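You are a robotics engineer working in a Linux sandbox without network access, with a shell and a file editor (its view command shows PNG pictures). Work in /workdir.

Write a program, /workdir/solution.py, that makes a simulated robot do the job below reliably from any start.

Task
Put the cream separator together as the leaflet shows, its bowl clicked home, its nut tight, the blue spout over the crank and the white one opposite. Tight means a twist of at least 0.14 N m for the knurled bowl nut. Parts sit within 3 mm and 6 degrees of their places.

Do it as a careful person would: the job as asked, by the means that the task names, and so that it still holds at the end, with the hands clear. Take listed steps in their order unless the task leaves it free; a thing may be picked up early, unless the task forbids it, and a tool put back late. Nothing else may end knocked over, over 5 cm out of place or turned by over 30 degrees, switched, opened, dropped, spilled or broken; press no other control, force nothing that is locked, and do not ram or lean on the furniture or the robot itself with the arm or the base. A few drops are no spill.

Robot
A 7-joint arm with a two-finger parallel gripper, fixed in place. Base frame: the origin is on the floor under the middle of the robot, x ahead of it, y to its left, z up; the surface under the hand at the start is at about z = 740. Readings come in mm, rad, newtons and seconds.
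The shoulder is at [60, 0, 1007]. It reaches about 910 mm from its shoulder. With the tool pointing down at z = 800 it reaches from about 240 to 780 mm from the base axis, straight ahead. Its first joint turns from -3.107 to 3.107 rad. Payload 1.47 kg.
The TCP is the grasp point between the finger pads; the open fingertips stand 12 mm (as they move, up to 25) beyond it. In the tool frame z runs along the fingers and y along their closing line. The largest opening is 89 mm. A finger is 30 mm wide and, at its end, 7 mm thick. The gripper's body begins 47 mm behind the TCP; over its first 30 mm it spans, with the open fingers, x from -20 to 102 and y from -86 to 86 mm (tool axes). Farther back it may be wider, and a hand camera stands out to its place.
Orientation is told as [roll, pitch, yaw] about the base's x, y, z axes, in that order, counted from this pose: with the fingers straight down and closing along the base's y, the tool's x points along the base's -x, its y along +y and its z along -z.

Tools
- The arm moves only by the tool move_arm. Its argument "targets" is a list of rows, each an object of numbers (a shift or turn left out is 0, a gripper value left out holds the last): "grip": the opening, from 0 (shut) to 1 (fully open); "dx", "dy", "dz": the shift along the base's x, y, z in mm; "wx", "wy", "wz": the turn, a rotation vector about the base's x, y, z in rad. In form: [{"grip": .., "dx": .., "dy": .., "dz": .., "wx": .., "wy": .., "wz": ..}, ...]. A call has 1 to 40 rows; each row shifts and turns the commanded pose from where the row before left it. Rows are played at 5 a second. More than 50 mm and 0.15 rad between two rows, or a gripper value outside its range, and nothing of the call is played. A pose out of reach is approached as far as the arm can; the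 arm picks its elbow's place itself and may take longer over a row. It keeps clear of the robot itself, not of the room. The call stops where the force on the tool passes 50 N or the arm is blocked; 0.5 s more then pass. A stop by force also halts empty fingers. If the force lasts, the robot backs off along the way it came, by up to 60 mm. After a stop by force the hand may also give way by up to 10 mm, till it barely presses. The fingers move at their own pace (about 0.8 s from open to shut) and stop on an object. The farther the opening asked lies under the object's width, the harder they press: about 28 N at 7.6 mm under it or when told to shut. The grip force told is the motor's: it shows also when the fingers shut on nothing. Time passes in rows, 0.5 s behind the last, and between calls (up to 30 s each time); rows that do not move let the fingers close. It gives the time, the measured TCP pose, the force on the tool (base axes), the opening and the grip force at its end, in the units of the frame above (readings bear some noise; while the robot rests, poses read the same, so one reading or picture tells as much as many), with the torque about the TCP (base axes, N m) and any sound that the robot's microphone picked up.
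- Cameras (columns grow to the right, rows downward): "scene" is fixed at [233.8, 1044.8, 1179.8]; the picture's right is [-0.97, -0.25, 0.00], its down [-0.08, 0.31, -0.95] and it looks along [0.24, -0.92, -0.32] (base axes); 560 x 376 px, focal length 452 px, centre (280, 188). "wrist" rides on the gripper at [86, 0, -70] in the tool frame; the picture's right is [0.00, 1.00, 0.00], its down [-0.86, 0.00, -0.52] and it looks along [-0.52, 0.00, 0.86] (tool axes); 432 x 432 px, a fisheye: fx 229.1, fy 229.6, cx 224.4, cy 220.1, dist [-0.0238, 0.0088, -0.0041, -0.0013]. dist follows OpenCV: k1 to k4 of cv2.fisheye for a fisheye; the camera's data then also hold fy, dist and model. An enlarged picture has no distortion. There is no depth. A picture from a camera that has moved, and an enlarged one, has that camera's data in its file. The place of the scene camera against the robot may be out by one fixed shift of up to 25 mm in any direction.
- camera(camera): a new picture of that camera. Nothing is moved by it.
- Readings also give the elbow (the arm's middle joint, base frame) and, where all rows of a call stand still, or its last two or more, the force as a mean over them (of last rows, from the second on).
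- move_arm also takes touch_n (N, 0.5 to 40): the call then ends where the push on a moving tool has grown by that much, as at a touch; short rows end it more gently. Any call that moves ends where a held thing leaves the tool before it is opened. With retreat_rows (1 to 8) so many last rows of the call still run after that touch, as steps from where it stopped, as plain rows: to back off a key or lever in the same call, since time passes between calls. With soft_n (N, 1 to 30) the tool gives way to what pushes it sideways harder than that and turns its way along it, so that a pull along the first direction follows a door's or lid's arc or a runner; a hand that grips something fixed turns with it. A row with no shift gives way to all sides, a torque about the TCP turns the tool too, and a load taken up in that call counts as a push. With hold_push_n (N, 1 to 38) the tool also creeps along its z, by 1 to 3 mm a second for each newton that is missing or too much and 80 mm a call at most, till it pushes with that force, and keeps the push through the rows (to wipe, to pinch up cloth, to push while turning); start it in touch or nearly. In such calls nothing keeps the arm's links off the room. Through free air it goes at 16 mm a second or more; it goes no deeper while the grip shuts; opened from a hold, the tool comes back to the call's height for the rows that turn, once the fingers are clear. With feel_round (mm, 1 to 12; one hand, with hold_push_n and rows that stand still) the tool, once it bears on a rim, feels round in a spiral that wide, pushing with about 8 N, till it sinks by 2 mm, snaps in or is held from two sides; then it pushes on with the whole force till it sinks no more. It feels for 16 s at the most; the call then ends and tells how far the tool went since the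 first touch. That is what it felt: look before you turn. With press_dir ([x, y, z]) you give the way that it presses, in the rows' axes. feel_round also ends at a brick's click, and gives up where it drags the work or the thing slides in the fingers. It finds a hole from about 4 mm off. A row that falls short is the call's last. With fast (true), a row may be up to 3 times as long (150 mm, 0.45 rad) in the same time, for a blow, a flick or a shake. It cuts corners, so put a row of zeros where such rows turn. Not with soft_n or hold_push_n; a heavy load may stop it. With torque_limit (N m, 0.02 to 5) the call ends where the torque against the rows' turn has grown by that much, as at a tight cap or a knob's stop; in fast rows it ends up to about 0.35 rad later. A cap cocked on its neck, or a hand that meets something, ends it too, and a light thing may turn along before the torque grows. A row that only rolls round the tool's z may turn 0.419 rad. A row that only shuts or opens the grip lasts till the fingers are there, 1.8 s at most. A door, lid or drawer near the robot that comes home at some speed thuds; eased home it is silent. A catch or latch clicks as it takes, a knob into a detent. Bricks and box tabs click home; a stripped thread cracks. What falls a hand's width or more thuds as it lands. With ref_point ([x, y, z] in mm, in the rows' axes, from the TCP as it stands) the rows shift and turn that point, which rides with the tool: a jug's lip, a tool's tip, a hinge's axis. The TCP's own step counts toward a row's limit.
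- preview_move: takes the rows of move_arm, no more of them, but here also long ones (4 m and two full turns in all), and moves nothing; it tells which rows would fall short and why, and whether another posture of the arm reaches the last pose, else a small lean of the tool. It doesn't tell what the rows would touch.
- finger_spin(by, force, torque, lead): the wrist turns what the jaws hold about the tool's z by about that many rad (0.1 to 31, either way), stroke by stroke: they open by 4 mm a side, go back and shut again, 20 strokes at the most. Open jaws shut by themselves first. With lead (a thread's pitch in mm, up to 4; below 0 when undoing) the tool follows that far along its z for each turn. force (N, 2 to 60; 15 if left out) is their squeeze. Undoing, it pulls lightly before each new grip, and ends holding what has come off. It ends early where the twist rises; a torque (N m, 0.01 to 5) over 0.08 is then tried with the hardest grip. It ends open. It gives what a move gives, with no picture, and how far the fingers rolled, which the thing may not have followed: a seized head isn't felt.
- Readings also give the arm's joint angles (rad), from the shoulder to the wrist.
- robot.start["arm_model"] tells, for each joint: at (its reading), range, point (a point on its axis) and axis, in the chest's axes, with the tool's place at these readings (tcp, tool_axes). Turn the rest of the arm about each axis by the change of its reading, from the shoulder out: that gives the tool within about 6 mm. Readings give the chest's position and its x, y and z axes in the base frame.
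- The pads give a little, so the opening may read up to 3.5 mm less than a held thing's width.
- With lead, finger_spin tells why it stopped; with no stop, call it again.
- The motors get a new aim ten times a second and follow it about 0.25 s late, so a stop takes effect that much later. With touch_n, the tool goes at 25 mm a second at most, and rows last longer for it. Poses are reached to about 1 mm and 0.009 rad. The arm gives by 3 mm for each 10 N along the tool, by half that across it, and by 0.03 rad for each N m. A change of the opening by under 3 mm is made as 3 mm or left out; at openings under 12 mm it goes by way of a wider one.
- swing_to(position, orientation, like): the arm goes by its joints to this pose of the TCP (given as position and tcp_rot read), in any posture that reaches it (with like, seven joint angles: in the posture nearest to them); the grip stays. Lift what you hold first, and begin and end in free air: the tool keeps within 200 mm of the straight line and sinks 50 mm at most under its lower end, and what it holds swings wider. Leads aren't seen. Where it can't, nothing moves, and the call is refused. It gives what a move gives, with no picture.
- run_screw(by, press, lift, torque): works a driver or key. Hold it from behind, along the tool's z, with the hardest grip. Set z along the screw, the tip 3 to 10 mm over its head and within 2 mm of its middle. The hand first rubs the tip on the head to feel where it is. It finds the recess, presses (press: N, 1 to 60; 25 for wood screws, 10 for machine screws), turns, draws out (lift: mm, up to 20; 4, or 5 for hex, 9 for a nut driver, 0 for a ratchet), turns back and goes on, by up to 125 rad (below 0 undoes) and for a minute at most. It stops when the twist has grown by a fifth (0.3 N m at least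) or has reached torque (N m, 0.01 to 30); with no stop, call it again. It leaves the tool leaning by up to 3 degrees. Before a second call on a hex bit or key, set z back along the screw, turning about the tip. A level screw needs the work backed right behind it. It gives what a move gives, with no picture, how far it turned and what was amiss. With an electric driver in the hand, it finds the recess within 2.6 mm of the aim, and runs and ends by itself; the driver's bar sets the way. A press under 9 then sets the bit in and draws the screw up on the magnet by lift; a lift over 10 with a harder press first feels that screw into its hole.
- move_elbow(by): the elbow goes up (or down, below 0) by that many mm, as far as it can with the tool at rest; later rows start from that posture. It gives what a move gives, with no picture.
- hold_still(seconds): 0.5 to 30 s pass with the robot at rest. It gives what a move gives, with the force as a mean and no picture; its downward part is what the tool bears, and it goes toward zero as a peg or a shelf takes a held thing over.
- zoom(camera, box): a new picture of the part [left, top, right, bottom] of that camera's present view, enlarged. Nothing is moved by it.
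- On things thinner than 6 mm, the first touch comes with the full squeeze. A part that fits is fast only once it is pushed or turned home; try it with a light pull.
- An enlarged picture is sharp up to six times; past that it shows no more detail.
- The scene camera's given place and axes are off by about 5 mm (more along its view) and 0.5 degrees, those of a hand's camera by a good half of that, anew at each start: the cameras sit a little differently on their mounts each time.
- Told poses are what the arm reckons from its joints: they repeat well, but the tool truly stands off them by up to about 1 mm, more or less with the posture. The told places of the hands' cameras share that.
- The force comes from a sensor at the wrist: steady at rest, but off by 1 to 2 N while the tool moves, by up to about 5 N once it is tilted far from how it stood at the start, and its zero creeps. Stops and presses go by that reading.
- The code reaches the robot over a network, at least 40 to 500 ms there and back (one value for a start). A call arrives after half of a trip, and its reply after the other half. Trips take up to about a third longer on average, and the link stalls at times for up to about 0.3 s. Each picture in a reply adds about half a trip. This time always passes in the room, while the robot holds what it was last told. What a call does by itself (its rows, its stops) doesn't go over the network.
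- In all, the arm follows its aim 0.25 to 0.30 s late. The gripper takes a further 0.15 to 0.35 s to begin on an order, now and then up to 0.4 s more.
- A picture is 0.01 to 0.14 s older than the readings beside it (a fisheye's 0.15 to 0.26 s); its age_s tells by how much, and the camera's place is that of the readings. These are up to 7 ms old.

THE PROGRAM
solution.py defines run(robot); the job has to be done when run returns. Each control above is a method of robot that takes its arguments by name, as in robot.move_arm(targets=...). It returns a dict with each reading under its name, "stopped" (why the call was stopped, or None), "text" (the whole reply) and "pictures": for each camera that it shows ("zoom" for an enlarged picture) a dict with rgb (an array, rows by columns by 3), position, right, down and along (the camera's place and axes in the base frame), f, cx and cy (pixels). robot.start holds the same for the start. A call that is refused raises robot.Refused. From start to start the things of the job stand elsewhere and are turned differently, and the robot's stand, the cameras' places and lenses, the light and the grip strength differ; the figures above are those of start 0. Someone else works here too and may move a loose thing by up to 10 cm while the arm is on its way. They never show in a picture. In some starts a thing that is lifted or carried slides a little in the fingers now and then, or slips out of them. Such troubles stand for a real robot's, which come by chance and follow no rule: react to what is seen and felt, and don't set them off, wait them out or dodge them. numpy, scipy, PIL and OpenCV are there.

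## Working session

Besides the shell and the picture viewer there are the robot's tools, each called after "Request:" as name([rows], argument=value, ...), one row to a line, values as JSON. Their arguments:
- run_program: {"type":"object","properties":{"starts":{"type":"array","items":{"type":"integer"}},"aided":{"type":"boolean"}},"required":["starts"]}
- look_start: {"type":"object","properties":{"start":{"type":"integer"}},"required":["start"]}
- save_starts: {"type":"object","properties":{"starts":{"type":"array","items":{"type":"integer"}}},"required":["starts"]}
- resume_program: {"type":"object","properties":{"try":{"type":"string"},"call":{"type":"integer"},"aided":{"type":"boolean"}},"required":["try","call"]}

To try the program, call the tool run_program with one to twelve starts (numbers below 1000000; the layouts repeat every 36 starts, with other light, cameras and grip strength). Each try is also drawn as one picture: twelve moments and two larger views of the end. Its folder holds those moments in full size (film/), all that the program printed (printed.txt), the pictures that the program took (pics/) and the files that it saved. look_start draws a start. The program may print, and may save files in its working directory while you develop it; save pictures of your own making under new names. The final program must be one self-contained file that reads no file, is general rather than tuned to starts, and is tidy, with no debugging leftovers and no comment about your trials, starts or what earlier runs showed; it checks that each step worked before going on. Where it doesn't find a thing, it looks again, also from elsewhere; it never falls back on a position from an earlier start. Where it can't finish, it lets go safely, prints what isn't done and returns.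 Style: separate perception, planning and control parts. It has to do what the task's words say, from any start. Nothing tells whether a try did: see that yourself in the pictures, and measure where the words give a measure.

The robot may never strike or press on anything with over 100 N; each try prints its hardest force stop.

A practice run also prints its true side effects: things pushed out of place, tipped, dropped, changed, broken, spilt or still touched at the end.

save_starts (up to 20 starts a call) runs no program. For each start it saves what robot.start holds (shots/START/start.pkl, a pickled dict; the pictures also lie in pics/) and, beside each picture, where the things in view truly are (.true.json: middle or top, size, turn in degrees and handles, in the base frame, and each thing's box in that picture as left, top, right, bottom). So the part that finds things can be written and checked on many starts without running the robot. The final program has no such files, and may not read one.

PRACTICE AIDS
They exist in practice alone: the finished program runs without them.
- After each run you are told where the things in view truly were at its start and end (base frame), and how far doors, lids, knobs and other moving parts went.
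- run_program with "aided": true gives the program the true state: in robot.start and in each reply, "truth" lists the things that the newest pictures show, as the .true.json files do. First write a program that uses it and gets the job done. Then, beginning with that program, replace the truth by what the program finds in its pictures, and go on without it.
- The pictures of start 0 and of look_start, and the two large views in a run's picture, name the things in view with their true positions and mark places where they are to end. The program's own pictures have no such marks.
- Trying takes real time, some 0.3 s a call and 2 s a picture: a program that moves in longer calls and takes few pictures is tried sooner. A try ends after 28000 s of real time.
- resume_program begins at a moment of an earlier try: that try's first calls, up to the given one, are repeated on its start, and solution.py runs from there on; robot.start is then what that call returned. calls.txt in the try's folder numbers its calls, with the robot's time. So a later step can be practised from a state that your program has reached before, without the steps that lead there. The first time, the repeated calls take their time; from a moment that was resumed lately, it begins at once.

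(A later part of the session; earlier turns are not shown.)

```bash
cd /workdir; ls; ls dev dev/src; wc -l dev/src/*.py
```

```text
dev
pics
runs
shots
solution.py
start0
dev:
base.py
build.py
cam0.npy
dropfn.py
ed.py
exp1.py
exp2.py
exp3.py
exp4.py
exp5.py
exp6.py
exp7.py
exp8.py
full.py
geo.py
kin_tmp.py
lib.py
measure.py
mont.py
refit.py
replay.py
show.py
src
stress.py
t_astray.py
t_plan.py
t_survey.py
tr.sh
vis_tmp.py
wrap.py

dev/src:
10_geometry.py
20_models.py
30_vision.py
40_survey.py
45_closeup.py
50_planning.py
60_control.py
70_handling.py
80_job.py
   99 dev/src/10_geometry.py
  228 dev/src/20_models.py
  282 dev/src/30_vision.py
  209 dev/src/40_survey.py
  195 dev/src/45_closeup.py
  333 dev/src/50_planning.py
  111 dev/src/60_control.py
  245 dev/src/70_handling.py
  227 dev/src/80_job.py
 1929 total
```

```bash
cd /workdir; cat dev/src/10_geometry.py dev/src/20_models.py
```

```text
import math
import time
from collections import Counter, namedtuple

import cv2
import numpy as np
from scipy.spatial.transform import Rotation

# ======================================================================== geometry
# Lengths are in mm, angles in rad, forces in N; places are in the robot's base frame.

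UP = np.array([0.0, 0.0, 1.0])
TOOL_DOWN = np.diag([-1.0, 1.0, -1.0])


def turn(vector):
    return Rotation.from_rotvec(vector).as_matrix()


def turn_vector(matrix):
    return Rotation.from_matrix(matrix).as_rotvec()


def unit(v):
    return v / np.maximum(np.linalg.norm(v, axis=-1, keepdims=True), 1e-9)


def level(angle):
    """The horizontal unit vector of this bearing."""
    return np.array([math.cos(angle), math.sin(angle), 0.0])


def bearing(v):
    return math.atan2(v[1], v[0])


def wrap(angle):
    return (angle + math.pi) % (2 * math.pi) - math.pi


def apart(a, b):
    """The horizontal distance between two places."""
    return math.hypot(a[0] - b[0], a[1] - b[1])


def turn_onto(a, b):
    """The least rotation that brings the unit vector a onto b."""
    axis = np.cross(a, b)
    if np.linalg.norm(axis) < 1e-9 and a @ b < 0:
        axis = np.cross(a, [0.6, 0.8, 0.0])
    return turn(unit(axis) * math.atan2(np.linalg.norm(np.cross(a, b)), a @ b))


def lattice(xs, ys, zs):
    """All points with these coordinates."""
    return np.stack(np.meshgrid(xs, ys, zs), -1).reshape(-1, 3).astype(float)


class Pose:
    """A rigid placement: the origin p and the axes R (as columns)."""

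    def __init__(self, p, R=None):
        self.p = np.array(p, float)
        self.R = np.eye(3) if R is None else np.array(R, float)

    def __matmul__(self, other):
        return Pose(self.p + self.R @ other.p, self.R @ other.R)

    def inverse(self):
        return Pose(-self.R.T @ self.p, self.R.T)

    def apply(self, points):
        return np.asarray(points, float) @ self.R.T + self.p

    def shifted(self, by):
        return Pose(self.p + by, self.R)

    def turned(self, rotation):
        """The same place with the axes turned by a rotation of the base frame."""
        return Pose(self.p, rotation @ self.R)

    @property
    def axis(self):
        return self.R[:, 2]

    @property
    def tilt(self):
        return math.acos(np.clip(self.R[2, 2], -1, 1))


def tool_axes(heading):
    """The tool pointing down, with its x (the camera's side) along this bearing."""
    return turn(UP * (heading + math.pi)) @ TOOL_DOWN


def lean(toward, angle):
    """The rotation that swings downward fingers toward this bearing."""
    return turn(-angle * level(toward + math.pi / 2))


# ======================================================================== the things

class Shape:
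    """A turned part. Its profile runs from the foot up the outside and down the inside, as rows
    (radius, height, rim, colour of the face that follows); a rim shows as no edge (0), as a sharp one (1),
    only at its far side (2) or only from below (3). Attachments are other shapes fixed to it, each with its pose."""

    def __init__(self, rows, attachments=()):
        self.profile = np.array([row[:2] for row in rows] + [rows[0][:2]], float)
        self.rims = [row[:3] for row in rows if row[2]]
        self.colours = [row[3] for row in rows]
        self.attachments = attachments
        self.radius, self.height = self.profile.max(0)

    def hides(self, points, eye):
        """Which points the part itself hides from the eye (all in the part's frame)."""
        start, along = self.profile[:-1], np.diff(self.profile, axis=0)
        length = np.linalg.norm(along, axis=1)
        along = along / length[:, None]
        nr, nz = along[:, 1] + 1e-4, -along[:, 0]
        p, d = points[:, None], unit(eye - points)[:, None]
        h = nr * start[:, 0] + nz * (start[:, 1] - p[..., 2])
        a = nr ** 2 * (d[..., :2] ** 2).sum(-1) - (nz * d[..., 2]) ** 2 + 1e-18
        b = nr ** 2 * (p[..., :2] * d[..., :2]).sum(-1) + h * nz * d[..., 2]
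        c = nr ** 2 * (p[..., :2] ** 2).sum(-1) - h ** 2
        root = np.sqrt(np.maximum(b * b - a * c, 0))
        hidden = np.zeros(len(points), bool)
        for t in ((root - b) / a, (-root - b) / a):
            hit = p + t[..., None] * d
            r, z = np.hypot(hit[..., 0], hit[..., 1]) - start[:, 0], hit[..., 2] - start[:, 1]
            s = r * along[:, 0] + z * along[:, 1]
            hidden |= ((t > 0.8) & (s >= 0) & (s <= length) & (np.abs(r * nr + z * nz) < 0.02)).any(1)
        return hidden

    def edges(self, eye, step):
        """Points and tangents along the rims and the side outlines that the eye sees."""
        points, tangents = [np.zeros((0, 3))], [np.zeros((0, 3))]
        for r, z, rim in self.rims:
            a = np.linspace(0, 2 * math.pi, int(np.clip(2 * math.pi * r / step, 16, 180 / step)), endpoint=False)
            a = a[(rim == 1) | (rim == 2) & (np.cos(a - bearing(eye)) < 0) | (rim == 3) & (eye[2] < z)]
            points.append(np.c_[r * np.cos(a), r * np.sin(a), np.full(len(a), z)])
            tangents.append(np.c_[-np.sin(a), np.cos(a), 0 * a])
        for (r0, z0), (r1, z1) in zip(self.profile[:-1], self.profile[1:]):
            if z1 - z0 < 5 or min(r0, r1) == 0:
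                continue
            cosine = (r0 + (eye[2] - z0) * (r1 - r0) / (z1 - z0)) / max(math.hypot(eye[0], eye[1]), 1e-6)
            if abs(cosine) < 0.9:
                count = int(np.clip((z1 - z0) / step * math.hypot(*unit(eye)[:2]), 1, 24))
                share = (np.arange(count)[:, None] + 0.5) / count
                for side in (-1, 1):
                    out = level(bearing(eye) + side * math.acos(cosine))
                    low, high = r0 * out + z0 * UP, r1 * out + z1 * UP
                    points.append(low + share * (high - low))
                    tangents.append(np.tile(unit(high - low), (count, 1)))
        for shape, pose in self.attachments:
            p, t = shape.edges(pose.inverse().apply(eye), step)
            points.append(pose.apply(p))
            tangents.append(t @ pose.R.T)
        points, tangents = np.vstack(points), np.vstack(tangents)
        seen = ~self.hides(points, eye)
        return points[seen], tangents[seen]

    def patches(self, eye):
        """Points spread over the coloured faces that the eye sees, by colour."""
        found = {}
        for (r0, z0), (r1, z1), colour in zip(self.profile[:-1], self.profile[1:], self.colours):
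            if colour:
                i = np.arange(12)
                share = 0.2 + 0.6 * i / 11
                r = r0 + share * (r1 - r0)
                points = np.c_[r * np.cos(2.4 * i), r * np.sin(2.4 * i), z0 + share * (z1 - z0)]
                found.setdefault(colour, []).append(points)
        for shape, pose in self.attachments:
            for colour, points in shape.patches(pose.inverse().apply(eye)).items():
                found.setdefault(colour, []).append(pose.apply(points))
        found = {colour: np.vstack(points) for colour, points in found.items()}
        found = {colour: points[~self.hides(points, eye)] for colour, points in found.items()}
        return {colour: points for colour, points in found.items() if len(points)}

    def distance(self, points):
        """How far points (in the part's frame) lie from the part; below zero inside it."""
        start, along = self.profile[:-1], np.diff(self.profile, axis=0)
        offset = np.c_[np.hypot(points[:, 0], points[:, 1]), points[:, 2]][:, None] - start
        share = np.clip((offset * along).sum(2) / (along ** 2).sum(1), 0, 1)
        distance = np.linalg.norm(offset - share[..., None] * along, axis=2).min(1)
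        across = offset[..., 1] / (along[:, 1] + 1e-9)
        crossings = ((across >= 0) & (across < 1) & (across * along[:, 0] > offset[..., 0])).sum(1)
        distance = np.where(crossings % 2, -distance, distance)
        for shape, pose in self.attachments:
            distance = np.minimum(distance, shape.distance(pose.inverse().apply(points)))
        return distance

    def skin(self):
        """Points spread over the part's rims."""
        a = np.linspace(0, 2 * math.pi, 16, endpoint=False)
        points = [np.c_[r * np.cos(a), r * np.sin(a), np.full(16, z)] for r, z in self.profile[:-1] if r > 0]
        return np.vstack(points + [pose.apply(shape.skin()) for shape, pose in self.attachments])

    def lowest(self, R):
        """How far the part reaches under its origin when it is turned by R."""
        r, z = self.profile.T
        return float(np.max(r * math.hypot(R[2, 0], R[2, 1]) - z * R[2, 2]))


class Block:
    """A box that stands on its origin, as an obstacle."""

    def __init__(self, length, width, height):
        self.half = np.array([length, width, height]) / 2

    def distance(self, points):
        beyond = np.abs(points - UP * self.half[2]) - self.half
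        return np.linalg.norm(np.maximum(beyond, 0), axis=1) + np.minimum(beyond.max(1), 0)


def rod(start, end, radii, colour):
    """An attachment: a plain rod between two points of a part."""
    start, end = np.array(start, float), np.array(end, float)
    length = float(np.linalg.norm(end - start))
    shape = Shape([(0, 0, 0, None), (radii[0], 0, 0, colour), (radii[1], length, 0, None), (0, length, 0, None)])
    return shape, Pose(start, turn_onto(UP, unit(end - start)))


BOLT = Shape([(0, 0, 0, None), (4.5, 0, 0, None), (4.5, 1.5, 1, "steel"), (0, 1.5, 0, None)])
BODY_ROWS = [(0, 0, 0, None), (45, 0, 0, None), (45, 10, 0, None), (33, 30, 0, None), (33, 90, 0, None), (56, 107.5, 0, "red"),
             (56, 135, 1, None), (53.3, 135, 1, None), (52, 134, 0, "red"), (52, 115, 0, "red"), (11, 115, 0, None),
             (11, 123, 1, None), (5, 123, 0, None), (5, 139, 1, None), (3, 141, 1, None), (0, 141, 0, None)]
WHITE_ROWS = [(50, 0, 0, None), (51, 7.5, 0, None), (56, 7.5, 1, "white"), (56, 45.7, 1, "white"), (53, 46, 0, None),
              (51.9, 44.6, 1, None), (52, 29, 0, None), (48, 29, 0, "white"), (31.1, 47.4, 1, None),
              (31, 45, 0, None), (46, 27, 0, None), (46, 0, 0, None)]
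BLUE_ROWS = [(50, 0, 0, None), (51, 7.5, 0, None), (56, 7.5, 1, "blue"), (56.1, 33, 1, None), (53.2, 33.2, 1, None),
             (52, 32, 1, "blue"), (52, 12, 0, None), (48, 12, 0, "blue"), (23.3, 29.4, 1, None), (23.2, 27, 0, None),
             (46, 10, 0, None), (46, 0, 0, None)]
PLUG_ROWS = [(5.8, 22, 0, "brass"), (5.8, 88.5, 0, None), (10.9, 88.5, 1, "black"), (10.9, 100.5, 0, None),
             (10.4, 102.5, 2, None), (7, 104.5, 0, "black"), (0, 104.5, 0, None)]

SHAPES = {
    "body": Shape(BODY_ROWS),
    "base": Shape([(5.3, 0, 0, None), (36, 0, 1, None), (36, 10, 1, "steel"), (29.5, 10, 0, None),
                   (29.5, 14, 1, "steel"), (9, 14, 0, None), (9, 66, 1, None), (8, 67, 1, None), (4, 67, 0, None),
                   (4, 82, 0, None), (3, 83, 1, None), (0, 83, 0, None), (0, 19, 0, None), (5.3, 19, 0, None)]),
    "ring": Shape([(35, 0, 1, None), (35, 3, 1, "orange"), (30.1, 3, 1, None), (30.1, 0, 0, None)]),
    "carrier": Shape([(26, 0, 3, None), (26, 2.5, 1, "steel"), (16.5, 12, 1, "steel"), (12.5, 12, 0, None),
                      (12.5, 41.5, 0, None), (11.2, 44, 1, None), (9.5, 44, 1, None), (9.5, 0, 0, None)]),
    "disc": Shape([(27, 0, 3, None), (27, 1.5, 1, "steel"), (16.5, 12, 1, "steel"), (13.9, 12, 1, None),
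                   (13.2, 11.2, 0, None), (13.2, 9.5, 3, None), (16, 9.5, 0, "steel"), (25.5, 0, 0, None)]),
    "top disc": Shape([(27, 0, 3, None), (27, 1.5, 1, "brass"), (16.5, 12, 1, None), (15.5, 12, 0, "brass"),
                       (15.5, 25, 1, None), (13.1, 25, 1, None), (13.1, 9.5, 3, None), (16, 9.5, 0, "brass"),
                       (25.5, 0, 0, None)]),
    "hood": Shape([(34, 0, 1, None), (34, 31.6, 1, "steel"), (19.4, 46.1, 1, None), (19.4, 57.1, 1, "steel"),
                   (9.6, 57.1, 1, None), (9.6, 52, 0, None), (17, 52, 0, None), (17, 45, 0, None), (31, 31, 0, None),
                   (31, 0, 0, None)]),
    "nut": Shape([(12, 0, 3, None), (12, 2.5, 0, None), (15.7, 2.5, 1, "brass"), (15.7, 14.5, 1, "brass"),
                  (4.25, 14.5, 1, None), (4.25, 0, 3, "brass")]),
    "white spout": Shape(WHITE_ROWS),
    "blue spout": Shape(BLUE_ROWS),
    "chamber": Shape([(50, 0, 0, None), (51, 7, 0, None), (56, 7, 0, None), (56, 10.2, 1, "steel"),
                      (43.8, 10.2, 0, None), (43.8, 47.2, 1, None), (41, 47.2, 1, None), (40, 46.2, 1, None),
                      (40, 23.2, 0, "steel"), (2.7, 23.2, 1, None), (2.7, 20, 0, None), (46, 7, 0, None)]),
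    "float": Shape([(0, 0, 0, "brass"), (30, 0, 0, None), (35, 2, 3, None), (35, 6.2, 1, "brass"), (6.5, 9, 0, None),
                    (6.5, 20.2, 1, None), (5.5, 21.2, 1, None), (0, 21.2, 0, None)]),
    "tank": Shape([(7, 0, 0, None), (39, 0, 0, None), (39, 8, 0, None), (46, 9, 0, None), (72.6, 39.2, 1, None),
                   (79.3, 87, 1, None), (77.5, 88, 0, None), (75, 88, 1, "steel"), (69, 40, 0, "steel"),
                   (44, 12, 1, None), (10.9, 12, 0, None), (10.9, 32, 1, None), (7.9, 32, 1, None), (7, 30, 0, None)]),
    "plug": Shape([(0, 0, 0, None), (4.5, 0, 0, None), (5.8, 2, 1, None)] + PLUG_ROWS),
}

# The same things as they show while they stand in their places: a socket hides the plug's foot.
STANDING = dict(SHAPES, plug=Shape([(0, 22, 0, None)] + PLUG_ROWS))

# The same things with what shows how they are turned: the crank and the tubes lie along their x.
MARKED = {
    "body": Shape(BODY_ROWS, [(BOLT, Pose([x, y, 9.5])) for x in (-56, 56) for y in (-46, 46)]
                  + [rod((58, 0, 65), (84, 0, 65), (8, 8), "black")]),
    "white spout": Shape(WHITE_ROWS, [rod((58, 0, 33.7), (124, 0, 28.4), (9.3, 7.5), "white")]),
    "blue spout": Shape(BLUE_ROWS, [rod((58, 0, 20.8), (124, 0, 14.9), (7.45, 5.95), "blue")]),
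}

# The same things with all that the hand has to keep clear of.
OUTLINES = dict(MARKED, body=Shape(BODY_ROWS, [(Block(140, 116, 11), Pose([0, 0, 0])),
                                               (Block(56, 60, 100), Pose([32, 0, 0])),
                                               (Block(30, 20, 76), Pose([72, 0, 0])),
                                               (Block(50, 28, 32), Pose([108, 0, 0]))]))

# The ring on the round block that fills it; four ribs of that block bear the ring.
RING_ON_STAND = Shape([(0, -12, 0, None), (27, -12, 0, None), (27, 3, 0, None), (0, 3, 0, None)],
                      [(SHAPES["ring"], Pose([0, 0, 0]))])
STAND = Shape([(0, 0, 0, None), (35, 0, 0, None), (35, 12, 0, None), (27, 15, 0, None), (0, 15, 0, None)])
PEG = Shape([(0, 0, 0, None), (15, 0, 0, None), (15, 35, 0, None), (10, 41, 0, None), (0, 41, 0, None)])

# How high over the table a part's foot is while it waits on its peg or stand.
REST_HEIGHT = {"ring": 12.0, "disc": 25.0, "top disc": 25.0, "plug": 12.0}
RACK_HEIGHT = 12.0
TABLE_Z = 740.0

# The tilts at which a part comes to rest when it has fallen over.
FALLEN_TILTS = {"base": [1.99], "carrier": [1.9], "disc": [math.pi], "top disc": [2.03, math.pi],
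                "hood": [1.57, math.pi], "nut": [1.57, math.pi], "float": [2.67], "plug": [1.51]}

# The parts in the leaflet's order.
ORDER = (["base", "ring", "carrier"] + ["disc"] * 7
         + ["top disc", "hood", "nut", "white spout", "blue spout", "chamber", "float", "tank", "plug"])

# Where a part belongs: the height of its foot over the table when it is home and when it first meets
# a close fit on its way down, its tube's turn from the crank, and how proud it stands till it is made fast.
Seat = namedtuple("Seat", "home entry turn proud", defaults=(0.0, 0.0))
SEATS = {
    "base": Seat(123.0, 141, proud=1.7),
    "ring": Seat(133.2, 140),
    "carrier": Seat(137.2, 190),
    "disc": Seat(140.0, 172),
    "top disc": Seat(160.8, 172),
    "hood": Seat(136.2, 143),
    "nut": Seat(194.0, 206, proud=8.2),
    "white spout": Seat(127.8, 136, turn=math.pi),
    "blue spout": Seat(166.0, 174),
    "chamber": Seat(192.0, 200),
    "float": Seat(214.7, 239),
    "tank": Seat(231.0, 239),
    "plug": Seat(243.2, 263),
}
DISC_PITCH = 3.0
THREAD_PITCH = 1.25


def model_of(kind):
    return MARKED.get(kind, SHAPES[kind])
```

```bash
cd /workdir; cat dev/src/30_vision.py dev/src/40_survey.py
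```

```text
# ======================================================================== perception: pictures and fits

MOUNT = Pose([86.0, 0.0, -70.0], Rotation.from_matrix(
    np.array([[0, 1, 0], [-0.8555, 0, -0.5178], [-0.5178, 0, 0.8555]]).T).as_matrix())


def finger_reach(gap):
    """How far the fingertips stand beyond the TCP; they swing forward as they shut."""
    return math.sqrt(55.0 ** 2 - (gap / 2 - 9.0) ** 2) - 30.0


def sample(image, uv, method=cv2.INTER_LINEAR):
    flat = np.clip(uv.reshape(-1, 2), -9, 9999)
    block = np.zeros((len(flat) // 256 + 1, 256, 2), np.float32)
    block.reshape(-1, 2)[:len(flat)] = flat
    values = cv2.remap(image, block, None, method, borderMode=cv2.BORDER_REPLICATE)
    return values.reshape(-1, *image.shape[2:])[:len(flat)].reshape(uv.shape[:-1] + image.shape[2:])


def ramp(values, low, high):
    return np.clip((values - low) / (high - low), 0, 1)


class Rig:
    """What is known of the wrist camera: the fixed offset of its told poses from the arm's,
    how it really sits on its mount, and how the table's wood looks to it."""

    def __init__(self):
        self.offset = np.zeros(6)
        self.seat = Pose([0, 0, 0])
        self.woods = []

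    def mount_pose(self, told):
        return Pose(told.p - self.offset[:3], turn(-self.offset[3:]) @ told.R)


class Picture:
    """An undistorted picture of the wrist camera (whose x is right, y down and z along)."""

    def __init__(self, data, rig, tool, gap):
        self.rgb, self.rig, self.gap = np.asarray(data["rgb"]), rig, gap
        self.f, self.centre = data["f"], np.array([data["cx"], data["cy"]]) - 0.5
        axes = np.array([data["right"], data["down"], data["along"]], float).T
        self.told = Pose(data["position"], Rotation.from_matrix(axes).as_matrix())
        expected = tool @ MOUNT
        self.offset = np.r_[self.told.p - expected.p, turn_vector(self.told.R @ expected.R.T)]
        self.place()
        self.tone = cv2.GaussianBlur(np.sqrt(self.rgb.astype(np.float32) + 8), (0, 0), 0.9)
        self.cache = {}

    def place(self):
        """Sets the camera's and the tool's pose by the rig's present calibration."""
        mount = self.rig.mount_pose(self.told)
        self.camera, self.tool = mount @ self.rig.seat, mount @ MOUNT.inverse()

    def project(self, points, camera=None):
        camera = camera or self.camera
        local = (points - camera.p) @ camera.R
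        return self.centre + self.f * local[..., :2] / np.maximum(local[..., 2:], 1e-3)

    def normals(self, points, tangents):
        along = unit(self.project(points + 0.1 * tangents) - self.project(points))
        return np.stack([-along[..., 1], along[..., 0]], -1)

    def scale(self, point):
        """Pixels for each mm at this place."""
        return self.f / max((point - self.camera.p) @ self.camera.axis, 1.0)

    def finger_depths(self):
        """For each pixel, how far along the view a finger is met."""
        if "fingers" not in self.cache:
            rows, columns = np.mgrid[:self.rgb.shape[0]:2, :self.rgb.shape[1]:2]
            camera = self.tool.inverse() @ self.camera
            rays = np.dstack([(np.dstack([columns, rows]) - self.centre) / self.f, np.ones(rows.shape)]) @ camera.R.T
            tip, half, depths = finger_reach(self.gap), self.gap / 2, np.full(rows.shape, 1e4, np.float32)
            for side in (-1, 1):
                for outer, end in ((half + 9, tip + 0.5), (half + 24, tip - 30)):
                    a = (np.array([-16, side * (half - 0.3), -60]) - camera.p) / (rays + 1e-9)
                    b = (np.array([16, side * outer, end]) - camera.p) / (rays + 1e-9)
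                    enter = np.minimum(a, b).max(-1)
                    depths = np.where(enter < np.maximum(a, b).min(-1), np.minimum(enter, depths), depths)
            depths = cv2.resize(cv2.erode(depths.astype(np.float32), np.ones((2, 2))), self.rgb.shape[1::-1],
                                interpolation=cv2.INTER_NEAREST)
            self.cache["fingers"] = np.pad(depths[4:-4, 4:-4], 4)
        return self.cache["fingers"]

    def shows(self, points):
        """Which points lie inside the picture and not behind a finger."""
        depth = (points - self.camera.p) @ self.camera.axis
        return (depth > 10) & (depth < sample(self.finger_depths(), self.project(points), cv2.INTER_NEAREST))

    def probe(self, image, points, shifts):
        """An image's values at the points (columns) under each of the shifts (rows), and which are in view."""
        own, moved = np.float32((points - self.camera.p) @ self.camera.R), np.float32(shifts @ self.camera.R)
        x, y, depth = (np.add.outer(moved[:, k], own[:, k]) for k in range(3))
        scale = np.float32(self.f) / np.maximum(depth, np.float32(10))
        u, v = x * scale + np.float32(self.centre[0]), y * scale + np.float32(self.centre[1])
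        seen = (depth > 10) & (depth < cv2.remap(self.finger_depths(), u, v, cv2.INTER_NEAREST))
        return cv2.remap(image, u, v, cv2.INTER_LINEAR), seen

    def grain(self, blur):
        """Where thin edges lie and how they run (as cos and sin of twice their normal's angle)."""
        blur = round(max(blur, 1.0) * 2) / 2
        if "edges" not in self.cache:
            gx, gy = cv2.Sobel(self.tone, -1, 1, 0) / 8, cv2.Sobel(self.tone, -1, 0, 1) / 8
            field = np.dstack([(gx * gx - gy * gy).sum(2), (2 * gx * gy).sum(2)])
            power = np.linalg.norm(field, axis=2) + 1e-9
            ridge = (power / cv2.dilate(power, np.ones((3, 3)))) ** 2
            self.cache["edges"] = field * (ridge / (power + 0.15 ** 2))[..., None]
        if blur not in self.cache:
            self.cache[blur] = cv2.GaussianBlur(self.cache["edges"], (0, 0), blur) * (1.6 * blur)
        return self.cache[blur]

    def tints(self):
        """Each pixel's log ratios red/green and blue/green, and its log brightness."""
        if "tints" not in self.cache:
            light = np.log(cv2.GaussianBlur(self.rgb.astype(np.float32), (0, 0), 1.0) + 6)
            self.cache["tints"] = np.dstack([light[..., 0] - light[..., 1], light[..., 2] - light[..., 1],
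                                             light.max(2)])
        return self.cache["tints"]

    def colour(self, name):
        """How well each pixel goes with a named colour (0 to 1), judged against the table's wood."""
        if name not in self.cache:
            red, blue, light = np.moveaxis(self.tints() - np.median(self.rig.woods, axis=0), 2, 0)
            neutral = ramp(blue - red, 0.08, 0.2) * ramp(blue - red, 1.0, 0.75)
            rules = {
                "steel": lambda: neutral * ramp(light, -1.9, -1.5),
                "white": lambda: neutral * ramp(light, -0.35, -0.1),
                "black": lambda: ramp(light, -0.7, -1.1) * ramp(blue - red, -0.2, 0.0),
                "blue": lambda: ramp(blue - red, 0.7, 1.0),
                "brass": lambda: ramp(blue, -0.35, -0.6) * ramp(red + 0.8 * blue, 0.2, 0.0),
                "orange": lambda: ramp(red, 0.3, 0.5) * ramp(blue, -0.05, -0.2) * ramp(red + 0.8 * blue, -0.1, 0.1),
                "red": lambda: ramp(red, 0.2, 0.4) * ramp(blue, -0.15, 0.05),
                "wood": lambda: ramp(blue - red, 0.2, 0.1) * ramp(np.abs(red + 0.8 * blue), 0.2, 0.1),
            }
            self.cache[name] = rules[name]().astype(np.float32)
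        return self.cache[name]

    def nearest_edges(self, points, tangents, spread):
        """For each model point: the likeliest edge point across it, the normal, and how clear that edge is."""
        uv, normal = self.project(points), self.normals(points, tangents)
        along = normal[:, ::-1] * [1, -1]
        steps = np.arange(-int(2.5 * spread + 3), int(2.5 * spread + 3) + 1)
        line = uv[:, None] + steps[:, None] * normal[:, None]
        tone = sum(sample(self.tone, line + k * along[:, None]) for k in (-2, 0, 2)) / 3
        slope = np.linalg.norm(tone[:, 2:] - tone[:, :-2], axis=2) / 2
        middle = slope[:, 1:-1]
        worth = ((middle >= slope[:, :-2]) & (middle > slope[:, 2:])) * middle / (middle + 0.15)
        worth = worth * np.exp(-0.5 * (steps[2:-2] / spread) ** 2)
        best = worth.argmax(1)
        a, b, c = (slope[np.arange(len(best)), best + k] for k in range(3))
        offset = steps[best + 2] + np.clip(0.5 * (a - c) / np.minimum(a - 2 * b + c, -1e-6), -0.5, 0.5)
        return uv + offset[:, None] * normal, normal, (worth.max(1) > 0) * b ** 2 / (b ** 2 + 0.1 ** 2)


def edge_model(shape, pose, picture, step):
    """The edges of a part at this pose that its own body does not hide, in the base frame."""
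    points, tangents = shape.edges(pose.inverse().apply(picture.camera.p), step)
    return pose.apply(points), tangents @ pose.R.T


def match(shape, pose, shifts, pictures, tolerance):
    """For each shift of the pose: how well the part's edges and its colours agree with the pictures,
    and how many pictures' worth of it is in view."""
    edge, colour, edge_count, colour_count = np.zeros((4, len(shifts)))
    for picture in pictures:
        if not picture.shows(pose.apply([0, 0, shape.height / 2]) + shifts).any() and len(pictures) > 1:
            continue
        points, tangents = edge_model(shape, pose, picture, max(3.0, 2.5 * tolerance))
        if len(points) < 10:
            continue
        nx, ny = np.float32(picture.normals(points, tangents).T)
        grain, seen = picture.probe(picture.grain(tolerance * picture.scale(pose.p)), points, shifts)
        agreement = np.clip(grain[..., 0] * (nx * nx - ny * ny) + grain[..., 1] * 2 * nx * ny, -1, 1)
        edge += (agreement * seen).mean(1)
        edge_count += seen.mean(1)
        patches = shape.patches(pose.inverse().apply(picture.camera.p))
        for name, spots in patches.items():
            likeness, seen = picture.probe(picture.colour(name), pose.apply(spots), shifts)
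            colour += (likeness * seen).mean(1) / len(patches)
            colour_count += seen.mean(1) / len(patches)
    colour = np.where(colour_count > 0.05, colour / np.maximum(colour_count, 0.05), 0.5)
    return edge / np.maximum(edge_count, 0.8), colour, edge_count


def square(reach, step):
    """Horizontal shifts on a grid."""
    line = np.arange(-reach, reach + step / 2, step)
    return np.stack(np.meshgrid(line, line, [0.0]), -1).reshape(-1, 3)


def best_shift(shape, pose, shifts, pictures, tolerance):
    """The best of the shifted poses, and its score."""
    edge, colour, _ = match(shape, pose, shifts, pictures, tolerance)
    score = edge * (0.25 + 0.75 * colour)
    return pose.shifted(shifts[score.argmax()]), float(score.max())


def solve_edges(residuals, weights, x, slack, scale):
    """One robust step for parameters x that are expected within their slack of zero."""
    free = np.flatnonzero(slack)
    r = residuals(x)
    jacobian = np.array([(residuals(x + np.eye(len(x))[k] * slack[k] * 1e-3) - r) * 1e3 for k in free]).T
    step = np.zeros(len(free))
    for _ in range(6):
        w = weights / (1 + ((r + jacobian @ step) / scale) ** 2) / (2 * scale) ** 2
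        step = -np.linalg.solve(jacobian.T @ (jacobian * w[:, None]) + np.eye(len(free)),
                                jacobian.T @ (w * r) + x[free] / slack[free])
    x = x.copy()
    x[free] += step * slack[free]
    return x


def observe(shape, pose, picture, spread):
    """Model points (in the part's frame) with the picture's edges that are nearest to them."""
    points, tangents = edge_model(shape, pose, picture, 1.5)
    seen = picture.shows(points)
    points, tangents = points[seen], tangents[seen]
    return (pose.inverse().apply(points),) + picture.nearest_edges(points, tangents, spread)


def fit(shape, pose, pictures, slack, reach=1.5):
    """Refines a pose on the pictures' edges. Slack holds how far it may be off (three shifts, three turns about
    its own axes); reach is how far edges are looked for. Gives the pose and the share of the edges that were found."""
    slack, pivot = np.array(slack, float), pose.apply([0, 0, shape.height / 2])

    def moved(x):
        rotation = turn(pose.R @ x[3:])
        return Pose(pivot + x[:3] + rotation @ (pose.p - pivot), rotation @ pose.R)

    def residuals(x):
        at = moved(x)
        return np.concatenate([((picture.project(at.apply(local)) - found) * normal).sum(1)
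                               for picture, (local, found, normal, _) in zip(pictures, seen)])

    x = np.zeros(6)
    widest = max(reach * np.median([picture.scale(pivot) for picture in pictures]), 2.0)
    for spread in np.geomspace(widest, 1.5, 5):
        seen = [observe(shape, moved(x), picture, spread) for picture in pictures]
        weights = np.concatenate([entry[3] for entry in seen])
        if len(weights) < 20:
            return pose, 0.0
        x = solve_edges(residuals, weights, x, slack, 0.5 * spread)
    return moved(x), float(np.mean(weights * np.exp(-0.5 * (residuals(x) / 1.3) ** 2)))


def calibrate(rig, shape, pose, pictures):
    """Finds how the camera sits on its mount from pictures of one upright thing, taken from several sides.
    Gives that thing's pose and the share of its edges that were found."""
    rig.offset = np.mean([picture.offset for picture in pictures], axis=0)
    mounts = [rig.mount_pose(picture.told) for picture in pictures]
    slack = np.r_[20, 20, 0, 3, 3, 3, [0.005] * 3, [0.12] * (3 * len(pictures))]

    def cameras(x):
        seat = Pose(x[3:6], turn(x[6:9]))
        return [(mount @ seat).shifted(x[9 + 3 * k:12 + 3 * k]) for k, mount in enumerate(mounts)]

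    def residuals(x):
        return np.concatenate([((picture.project(pose.apply(local) + x[:3], camera) - found) * normal).sum(1)
                               for picture, camera, (local, found, normal, _) in zip(pictures, cameras(x), seen)])

    x = np.zeros(len(slack))
    seen = []
    for picture in pictures:
        picture.place()
        starts = [best_shift(shape, pose.shifted(UP * rise), square(16, 1.0), [picture], 0.7)[0]
                  for rise in range(-15, 16, 3)]
        alone, _ = max((fit(shape, start, [picture], [5, 5, 5, 0, 0, 0]) for start in starts), key=lambda entry: entry[1])
        seen.append(observe(shape, alone, picture, 1.5))
    for spread in (12, 4, 2, 1.5, 1.5):
        weights = np.concatenate([entry[3] for entry in seen])
        x = solve_edges(residuals, weights, x, slack, 0.5 * spread)
        if spread < 4:
            for picture, camera in zip(pictures, cameras(x)):
                picture.camera = camera
            seen = [observe(shape, pose.shifted(x[:3]), picture, spread) for picture in pictures]
    weights = np.concatenate([entry[3] for entry in seen])
    rig.seat = Pose(x[3:6], turn(x[6:9]))
    return pose.shifted(x[:3]), float(np.mean(weights * np.exp(-0.5 * (residuals(x) / 1.3) ** 2)))



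# ======================================================================== perception: finding things on the table

Thing = namedtuple("Thing", "kind pose score", defaults=(1.0,))

LEAST_SCORE, FAIR_SCORE, SURE_SCORE = 0.14, 0.23, 0.3


def work_area(step):
    """Places on the table that the arm can serve."""
    x, y = np.meshgrid(np.arange(300, 960, step), np.arange(-720, 760, step))
    return np.c_[x.ravel(), y.ravel(), np.full(x.size, TABLE_Z)]


def learn_wood(picture):
    """Notes the commonest tint over the work area, which is the bare table's."""
    places = work_area(6.0)
    places = places[picture.shows(places) & (places[:, 0] > 340) & (np.abs(places[:, 1]) < 560)]
    tints = sample(picture.tints(), picture.project(places))
    warm = tints[(tints[:, 0] - tints[:, 1] > 0.15) & (tints[:, 2] > 4.2)]
    if len(warm) > 300:
        picture.rig.woods.append(np.median(warm, axis=0))


def near_edge(pictures):
    """The x of the table's near edge: there alone all views show a step in colour."""
    x, y = np.meshgrid(np.arange(150.0, 460, 2), np.arange(-500.0, 500, 10))
    places, steps, counts = np.dstack([x, y, np.full(x.shape, TABLE_Z)]), 0, 20
    for picture in pictures:
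        tone, seen = sample(picture.tone, picture.project(places)), picture.shows(places)
        seen = seen[:, 4:] & seen[:, :-4]
        steps += (np.minimum(np.linalg.norm(tone[:, 4:] - tone[:, :-4], axis=2), 2.0) * seen).sum(0)
        counts += seen.sum(0)
    return float(x[0, 2 + np.argmax(steps / counts)])


def dot(radius):
    return cv2.getStructuringElement(cv2.MORPH_ELLIPSE, (2 * radius + 1, 2 * radius + 1))


class Ground:
    """A map of the table's top: where bare wood shows, and how far each place is from what stands
    round the parts (the walls, the leaflet, a jug). As an obstacle, all that counts as high."""

    STEP = 4.0
    CORNER = np.array([0.0, -1000.0])

    def __init__(self, pictures):
        x, y = np.meshgrid(*(self.CORNER[k] + self.STEP * np.arange(n) for k, n in enumerate((290, 500))))
        self.places = np.dstack([x, y, np.full(x.shape, TABLE_Z)])
        wood = np.max([picture.shows(self.places) * sample(picture.colour("wood"), picture.project(self.places))
                       for picture in pictures], axis=0)
        self.bare = cv2.medianBlur(np.uint8(wood > 0.5), 5)
        blocks = cv2.morphologyEx(cv2.morphologyEx(1 - self.bare, cv2.MORPH_CLOSE, dot(3)), cv2.MORPH_OPEN, dot(10))
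        _, labels, sizes, _ = cv2.connectedComponentsWithStats(blocks)
        large = blocks * (sizes[labels, cv2.CC_STAT_AREA] * self.STEP ** 2 > 200 ** 2)
        self.inland = self.STEP * cv2.distanceTransform(1 - large, cv2.DIST_L2, 5)
        self.edge, self.room, self.rack = near_edge(pictures), None, None

    def at(self, field, points):
        return sample(field, (points[..., :2] - self.CORNER) / self.STEP)

    def over_rack(self, places):
        """Which places lie over the rack's board."""
        if self.rack is None:
            return np.zeros(len(places), bool)
        board, pose = self.rack
        return np.all(np.abs(pose.inverse().apply(places)[:, :2]) < board.half[:2], axis=1)

    def openness(self, place, radius):
        """How well a place suits a part of this radius (up to 1): there is bare wood round it, unlike round a drawing."""
        circle = (radius + 16) * np.array([level(a) for a in np.arange(24) * math.pi / 12])
        wood = self.at(np.float32(self.bare), place + circle).mean()
        inland = self.at(self.inland, place[None])[0] > 10
        return float(min(1, 0.3 + 2 * wood) * (1 if inland else 0.6) * (1 if place[0] > self.edge else 0.4))

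    def fence_off(self, things):
        """Takes as taboo whatever is neither bare wood, nor one of the things, nor the robot's own side."""
        free = (self.bare > 0) | ((self.places[..., 0] < 400) & (np.abs(self.places[..., 1]) < 520))
        for thing in things:
            reach = SHAPES[thing.kind].radius + (40 if thing.kind == "body" else 15)
            free |= np.linalg.norm((self.places - middle_of(thing))[..., :2], axis=2) < reach
        taboo = cv2.morphologyEx(np.uint8(~free), cv2.MORPH_OPEN, dot(4))
        self.room = self.STEP * (cv2.distanceTransform(1 - taboo, cv2.DIST_L2, 5)
                                 - 0.3 * cv2.distanceTransform(taboo, cv2.DIST_L2, 5))

    def distance(self, points):
        return self.at(self.room, points)


def rack_under(things):
    """The board that the discs and the plug wait on, as an obstacle."""
    (x, y), (length, width), degrees = cv2.minAreaRect(np.float32([thing.pose.p[:2] for thing in things]))
    return Block(length + 82, width + 82, RACK_HEIGHT), Pose([x, y, TABLE_Z], turn(UP * math.radians(degrees)))


def resting(shape, R, floor, place):
    """The pose of a part that is turned by R and rests at the floor's height, its middle over this place."""
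    middle = R @ [0, 0, shape.height / 2]
    return Pose([place[0] - middle[0], place[1] - middle[1], floor + shape.lowest(R)], R)


def middle_of(thing):
    return thing.pose.apply([0, 0, SHAPES[thing.kind].height / 2])


def floor_under(thing):
    return thing.pose.p[2] - SHAPES[thing.kind].lowest(thing.pose.R)


def is_fallen(pose):
    return pose.tilt > 0.9


def tilts(angles, count):
    """Turns that tilt an upright part by each of the angles, in so many directions."""
    return [turn(angle * level(2 * math.pi * k / count))
            for angle in angles for k in range(1 if angle in (0, math.pi) else count)]


def search(kind, turns, pictures, places):
    """Tries a part resting on each of the places in each of these turns; gives the best few."""
    shape, found, peaks = SHAPES[kind], [], []
    cells = np.floor(places[:, :2] / 70).astype(int) @ [1000, 1]
    for cell in np.unique(cells):
        members = places[cells == cell]
        middle = members.mean(0)
        found += [best_shift(shape, resting(shape, R, middle[2], middle), members - middle, pictures, 3.0) for R in turns]
    for pose, score in sorted(found, key=lambda entry: -entry[1]):
        if score > 0.04 and len(peaks) < 14 and all(apart(pose.p, other.pose.p) > 15 for other in peaks):
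            pose, score = best_shift(shape, pose, square(6, 1.0), pictures, 1.0)
            if pose.tilt > 0.01:
                pose, _ = fit(shape, pose, pictures, [3, 3, 2, 0.1, 0.1, 0], 3.0)
                pose, score = best_shift(shape, pose, square(1, 1.0), pictures, 1.0)
            peaks.append(Thing(kind, pose, score))
    return peaks


def find_turn(thing, pictures):
    """The thing with its crank or tube turned as the pictures show, and how clearly they show it."""
    marks, upright = MARKED[thing.kind], Pose(thing.pose.p, turn_onto(UP, thing.pose.axis))

    def clearness(angle):
        pose = upright @ Pose([0, 0, 0], turn(UP * angle))
        edge, colour, _ = np.mean([match(shape, pose @ at, np.zeros((1, 3)), pictures, 1.0)
                                   for shape, at in marks.attachments], axis=0)
        return float(edge[0] + 0.5 * colour[0])

    angle = max(np.radians(np.arange(0, 360, 0.5)), key=clearness)
    return thing._replace(pose=upright @ Pose([0, 0, 0], turn(UP * angle))), clearness(angle)


def with_turn(thing, pictures):
    return find_turn(thing, pictures)[0] if thing.kind in MARKED else thing


def overlap(a, b):
    return apart(middle_of(a), middle_of(b)) < max(SHAPES[a.kind].radius, SHAPES[b.kind].radius)


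def choose(candidates, wanted, known, least):
    """The best candidates that overlap neither each other nor known things, as many of a kind as are wanted."""
    chosen = []
    for thing in sorted(candidates, key=lambda thing: -thing.score):
        room = wanted[thing.kind] - sum(other.kind == thing.kind for other in chosen)
        if room > 0 and thing.score > least and not any(overlap(thing, other) for other in chosen + known):
            chosen.append(thing)
    return chosen


def survey(pictures, ground, wanted, known=(), mistakes=(), astray=False):
    """Finds the wanted things (a count for each kind) in the pictures, beside those that are known. Till it is
    clearly seen, a part is looked for as it waits, then leaning on something, and if it is astray also fallen over.
    A find counts for less where a close look has proved one like it to be a mistake."""
    def finds(kind, turns, spots):
        for thing in search(kind, turns, pictures, spots):
            doubts = sum(other.kind == kind and apart(other.pose.p, thing.pose.p) < 15 for other in mistakes)
            weight = 0.7 ** doubts * ground.openness(middle_of(thing), SHAPES[kind].radius)
            yield thing._replace(score=thing.score * weight)

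    def beside(spots, things):
        for thing in things:
            spots = spots[np.linalg.norm((spots - middle_of(thing))[:, :2], axis=1) > SHAPES[thing.kind].radius + 8]
        return spots

    known, candidates = list(known), []
    places = beside(work_area(5.0), known)
    places = places[np.any([picture.shows(places) for picture in pictures], axis=0)]
    floor = places[(ground.at(ground.inland, places) > 20) & (places[:, 0] > ground.edge + 25)]
    floor = floor + np.outer(ground.over_rack(floor), UP * RACK_HEIGHT)
    for kind in wanted:
        for spots in [places + UP * REST_HEIGHT.get(kind, 0)] + [floor] * astray:
            candidates += finds(kind, tilts([0], 1), spots)
    for fallen in (False, True)[:1 + astray]:
        sure = choose(candidates, wanted, known, SURE_SCORE)
        for kind in wanted - Counter([thing.kind for thing in sure]):
            if fallen and kind in FALLEN_TILTS:
                turns = tilts(FALLEN_TILTS[kind], max(16, int(SHAPES[kind].height / 2.2)))
                candidates += finds(kind, turns, beside(floor, sure))
            elif not fallen and kind != "body" and (astray or kind not in REST_HEIGHT):
                candidates += finds(kind, tilts([0, 0.32], 10), beside(floor, sure))
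    return [with_turn(thing, pictures) for thing in choose(candidates, wanted, known, LEAST_SCORE)]


def is_in_doubt(thing, pictures):
    """Whether the pictures show the place of a thing that was never clearly seen, or show it without the thing."""
    edge, _, count = match(SHAPES[thing.kind], thing.pose, square(3, 1.0), pictures, 1.0)
    return count.max() > 0.7 and (thing.score < FAIR_SCORE or edge.max() < 0.5 * min(thing.score, 0.4))
```

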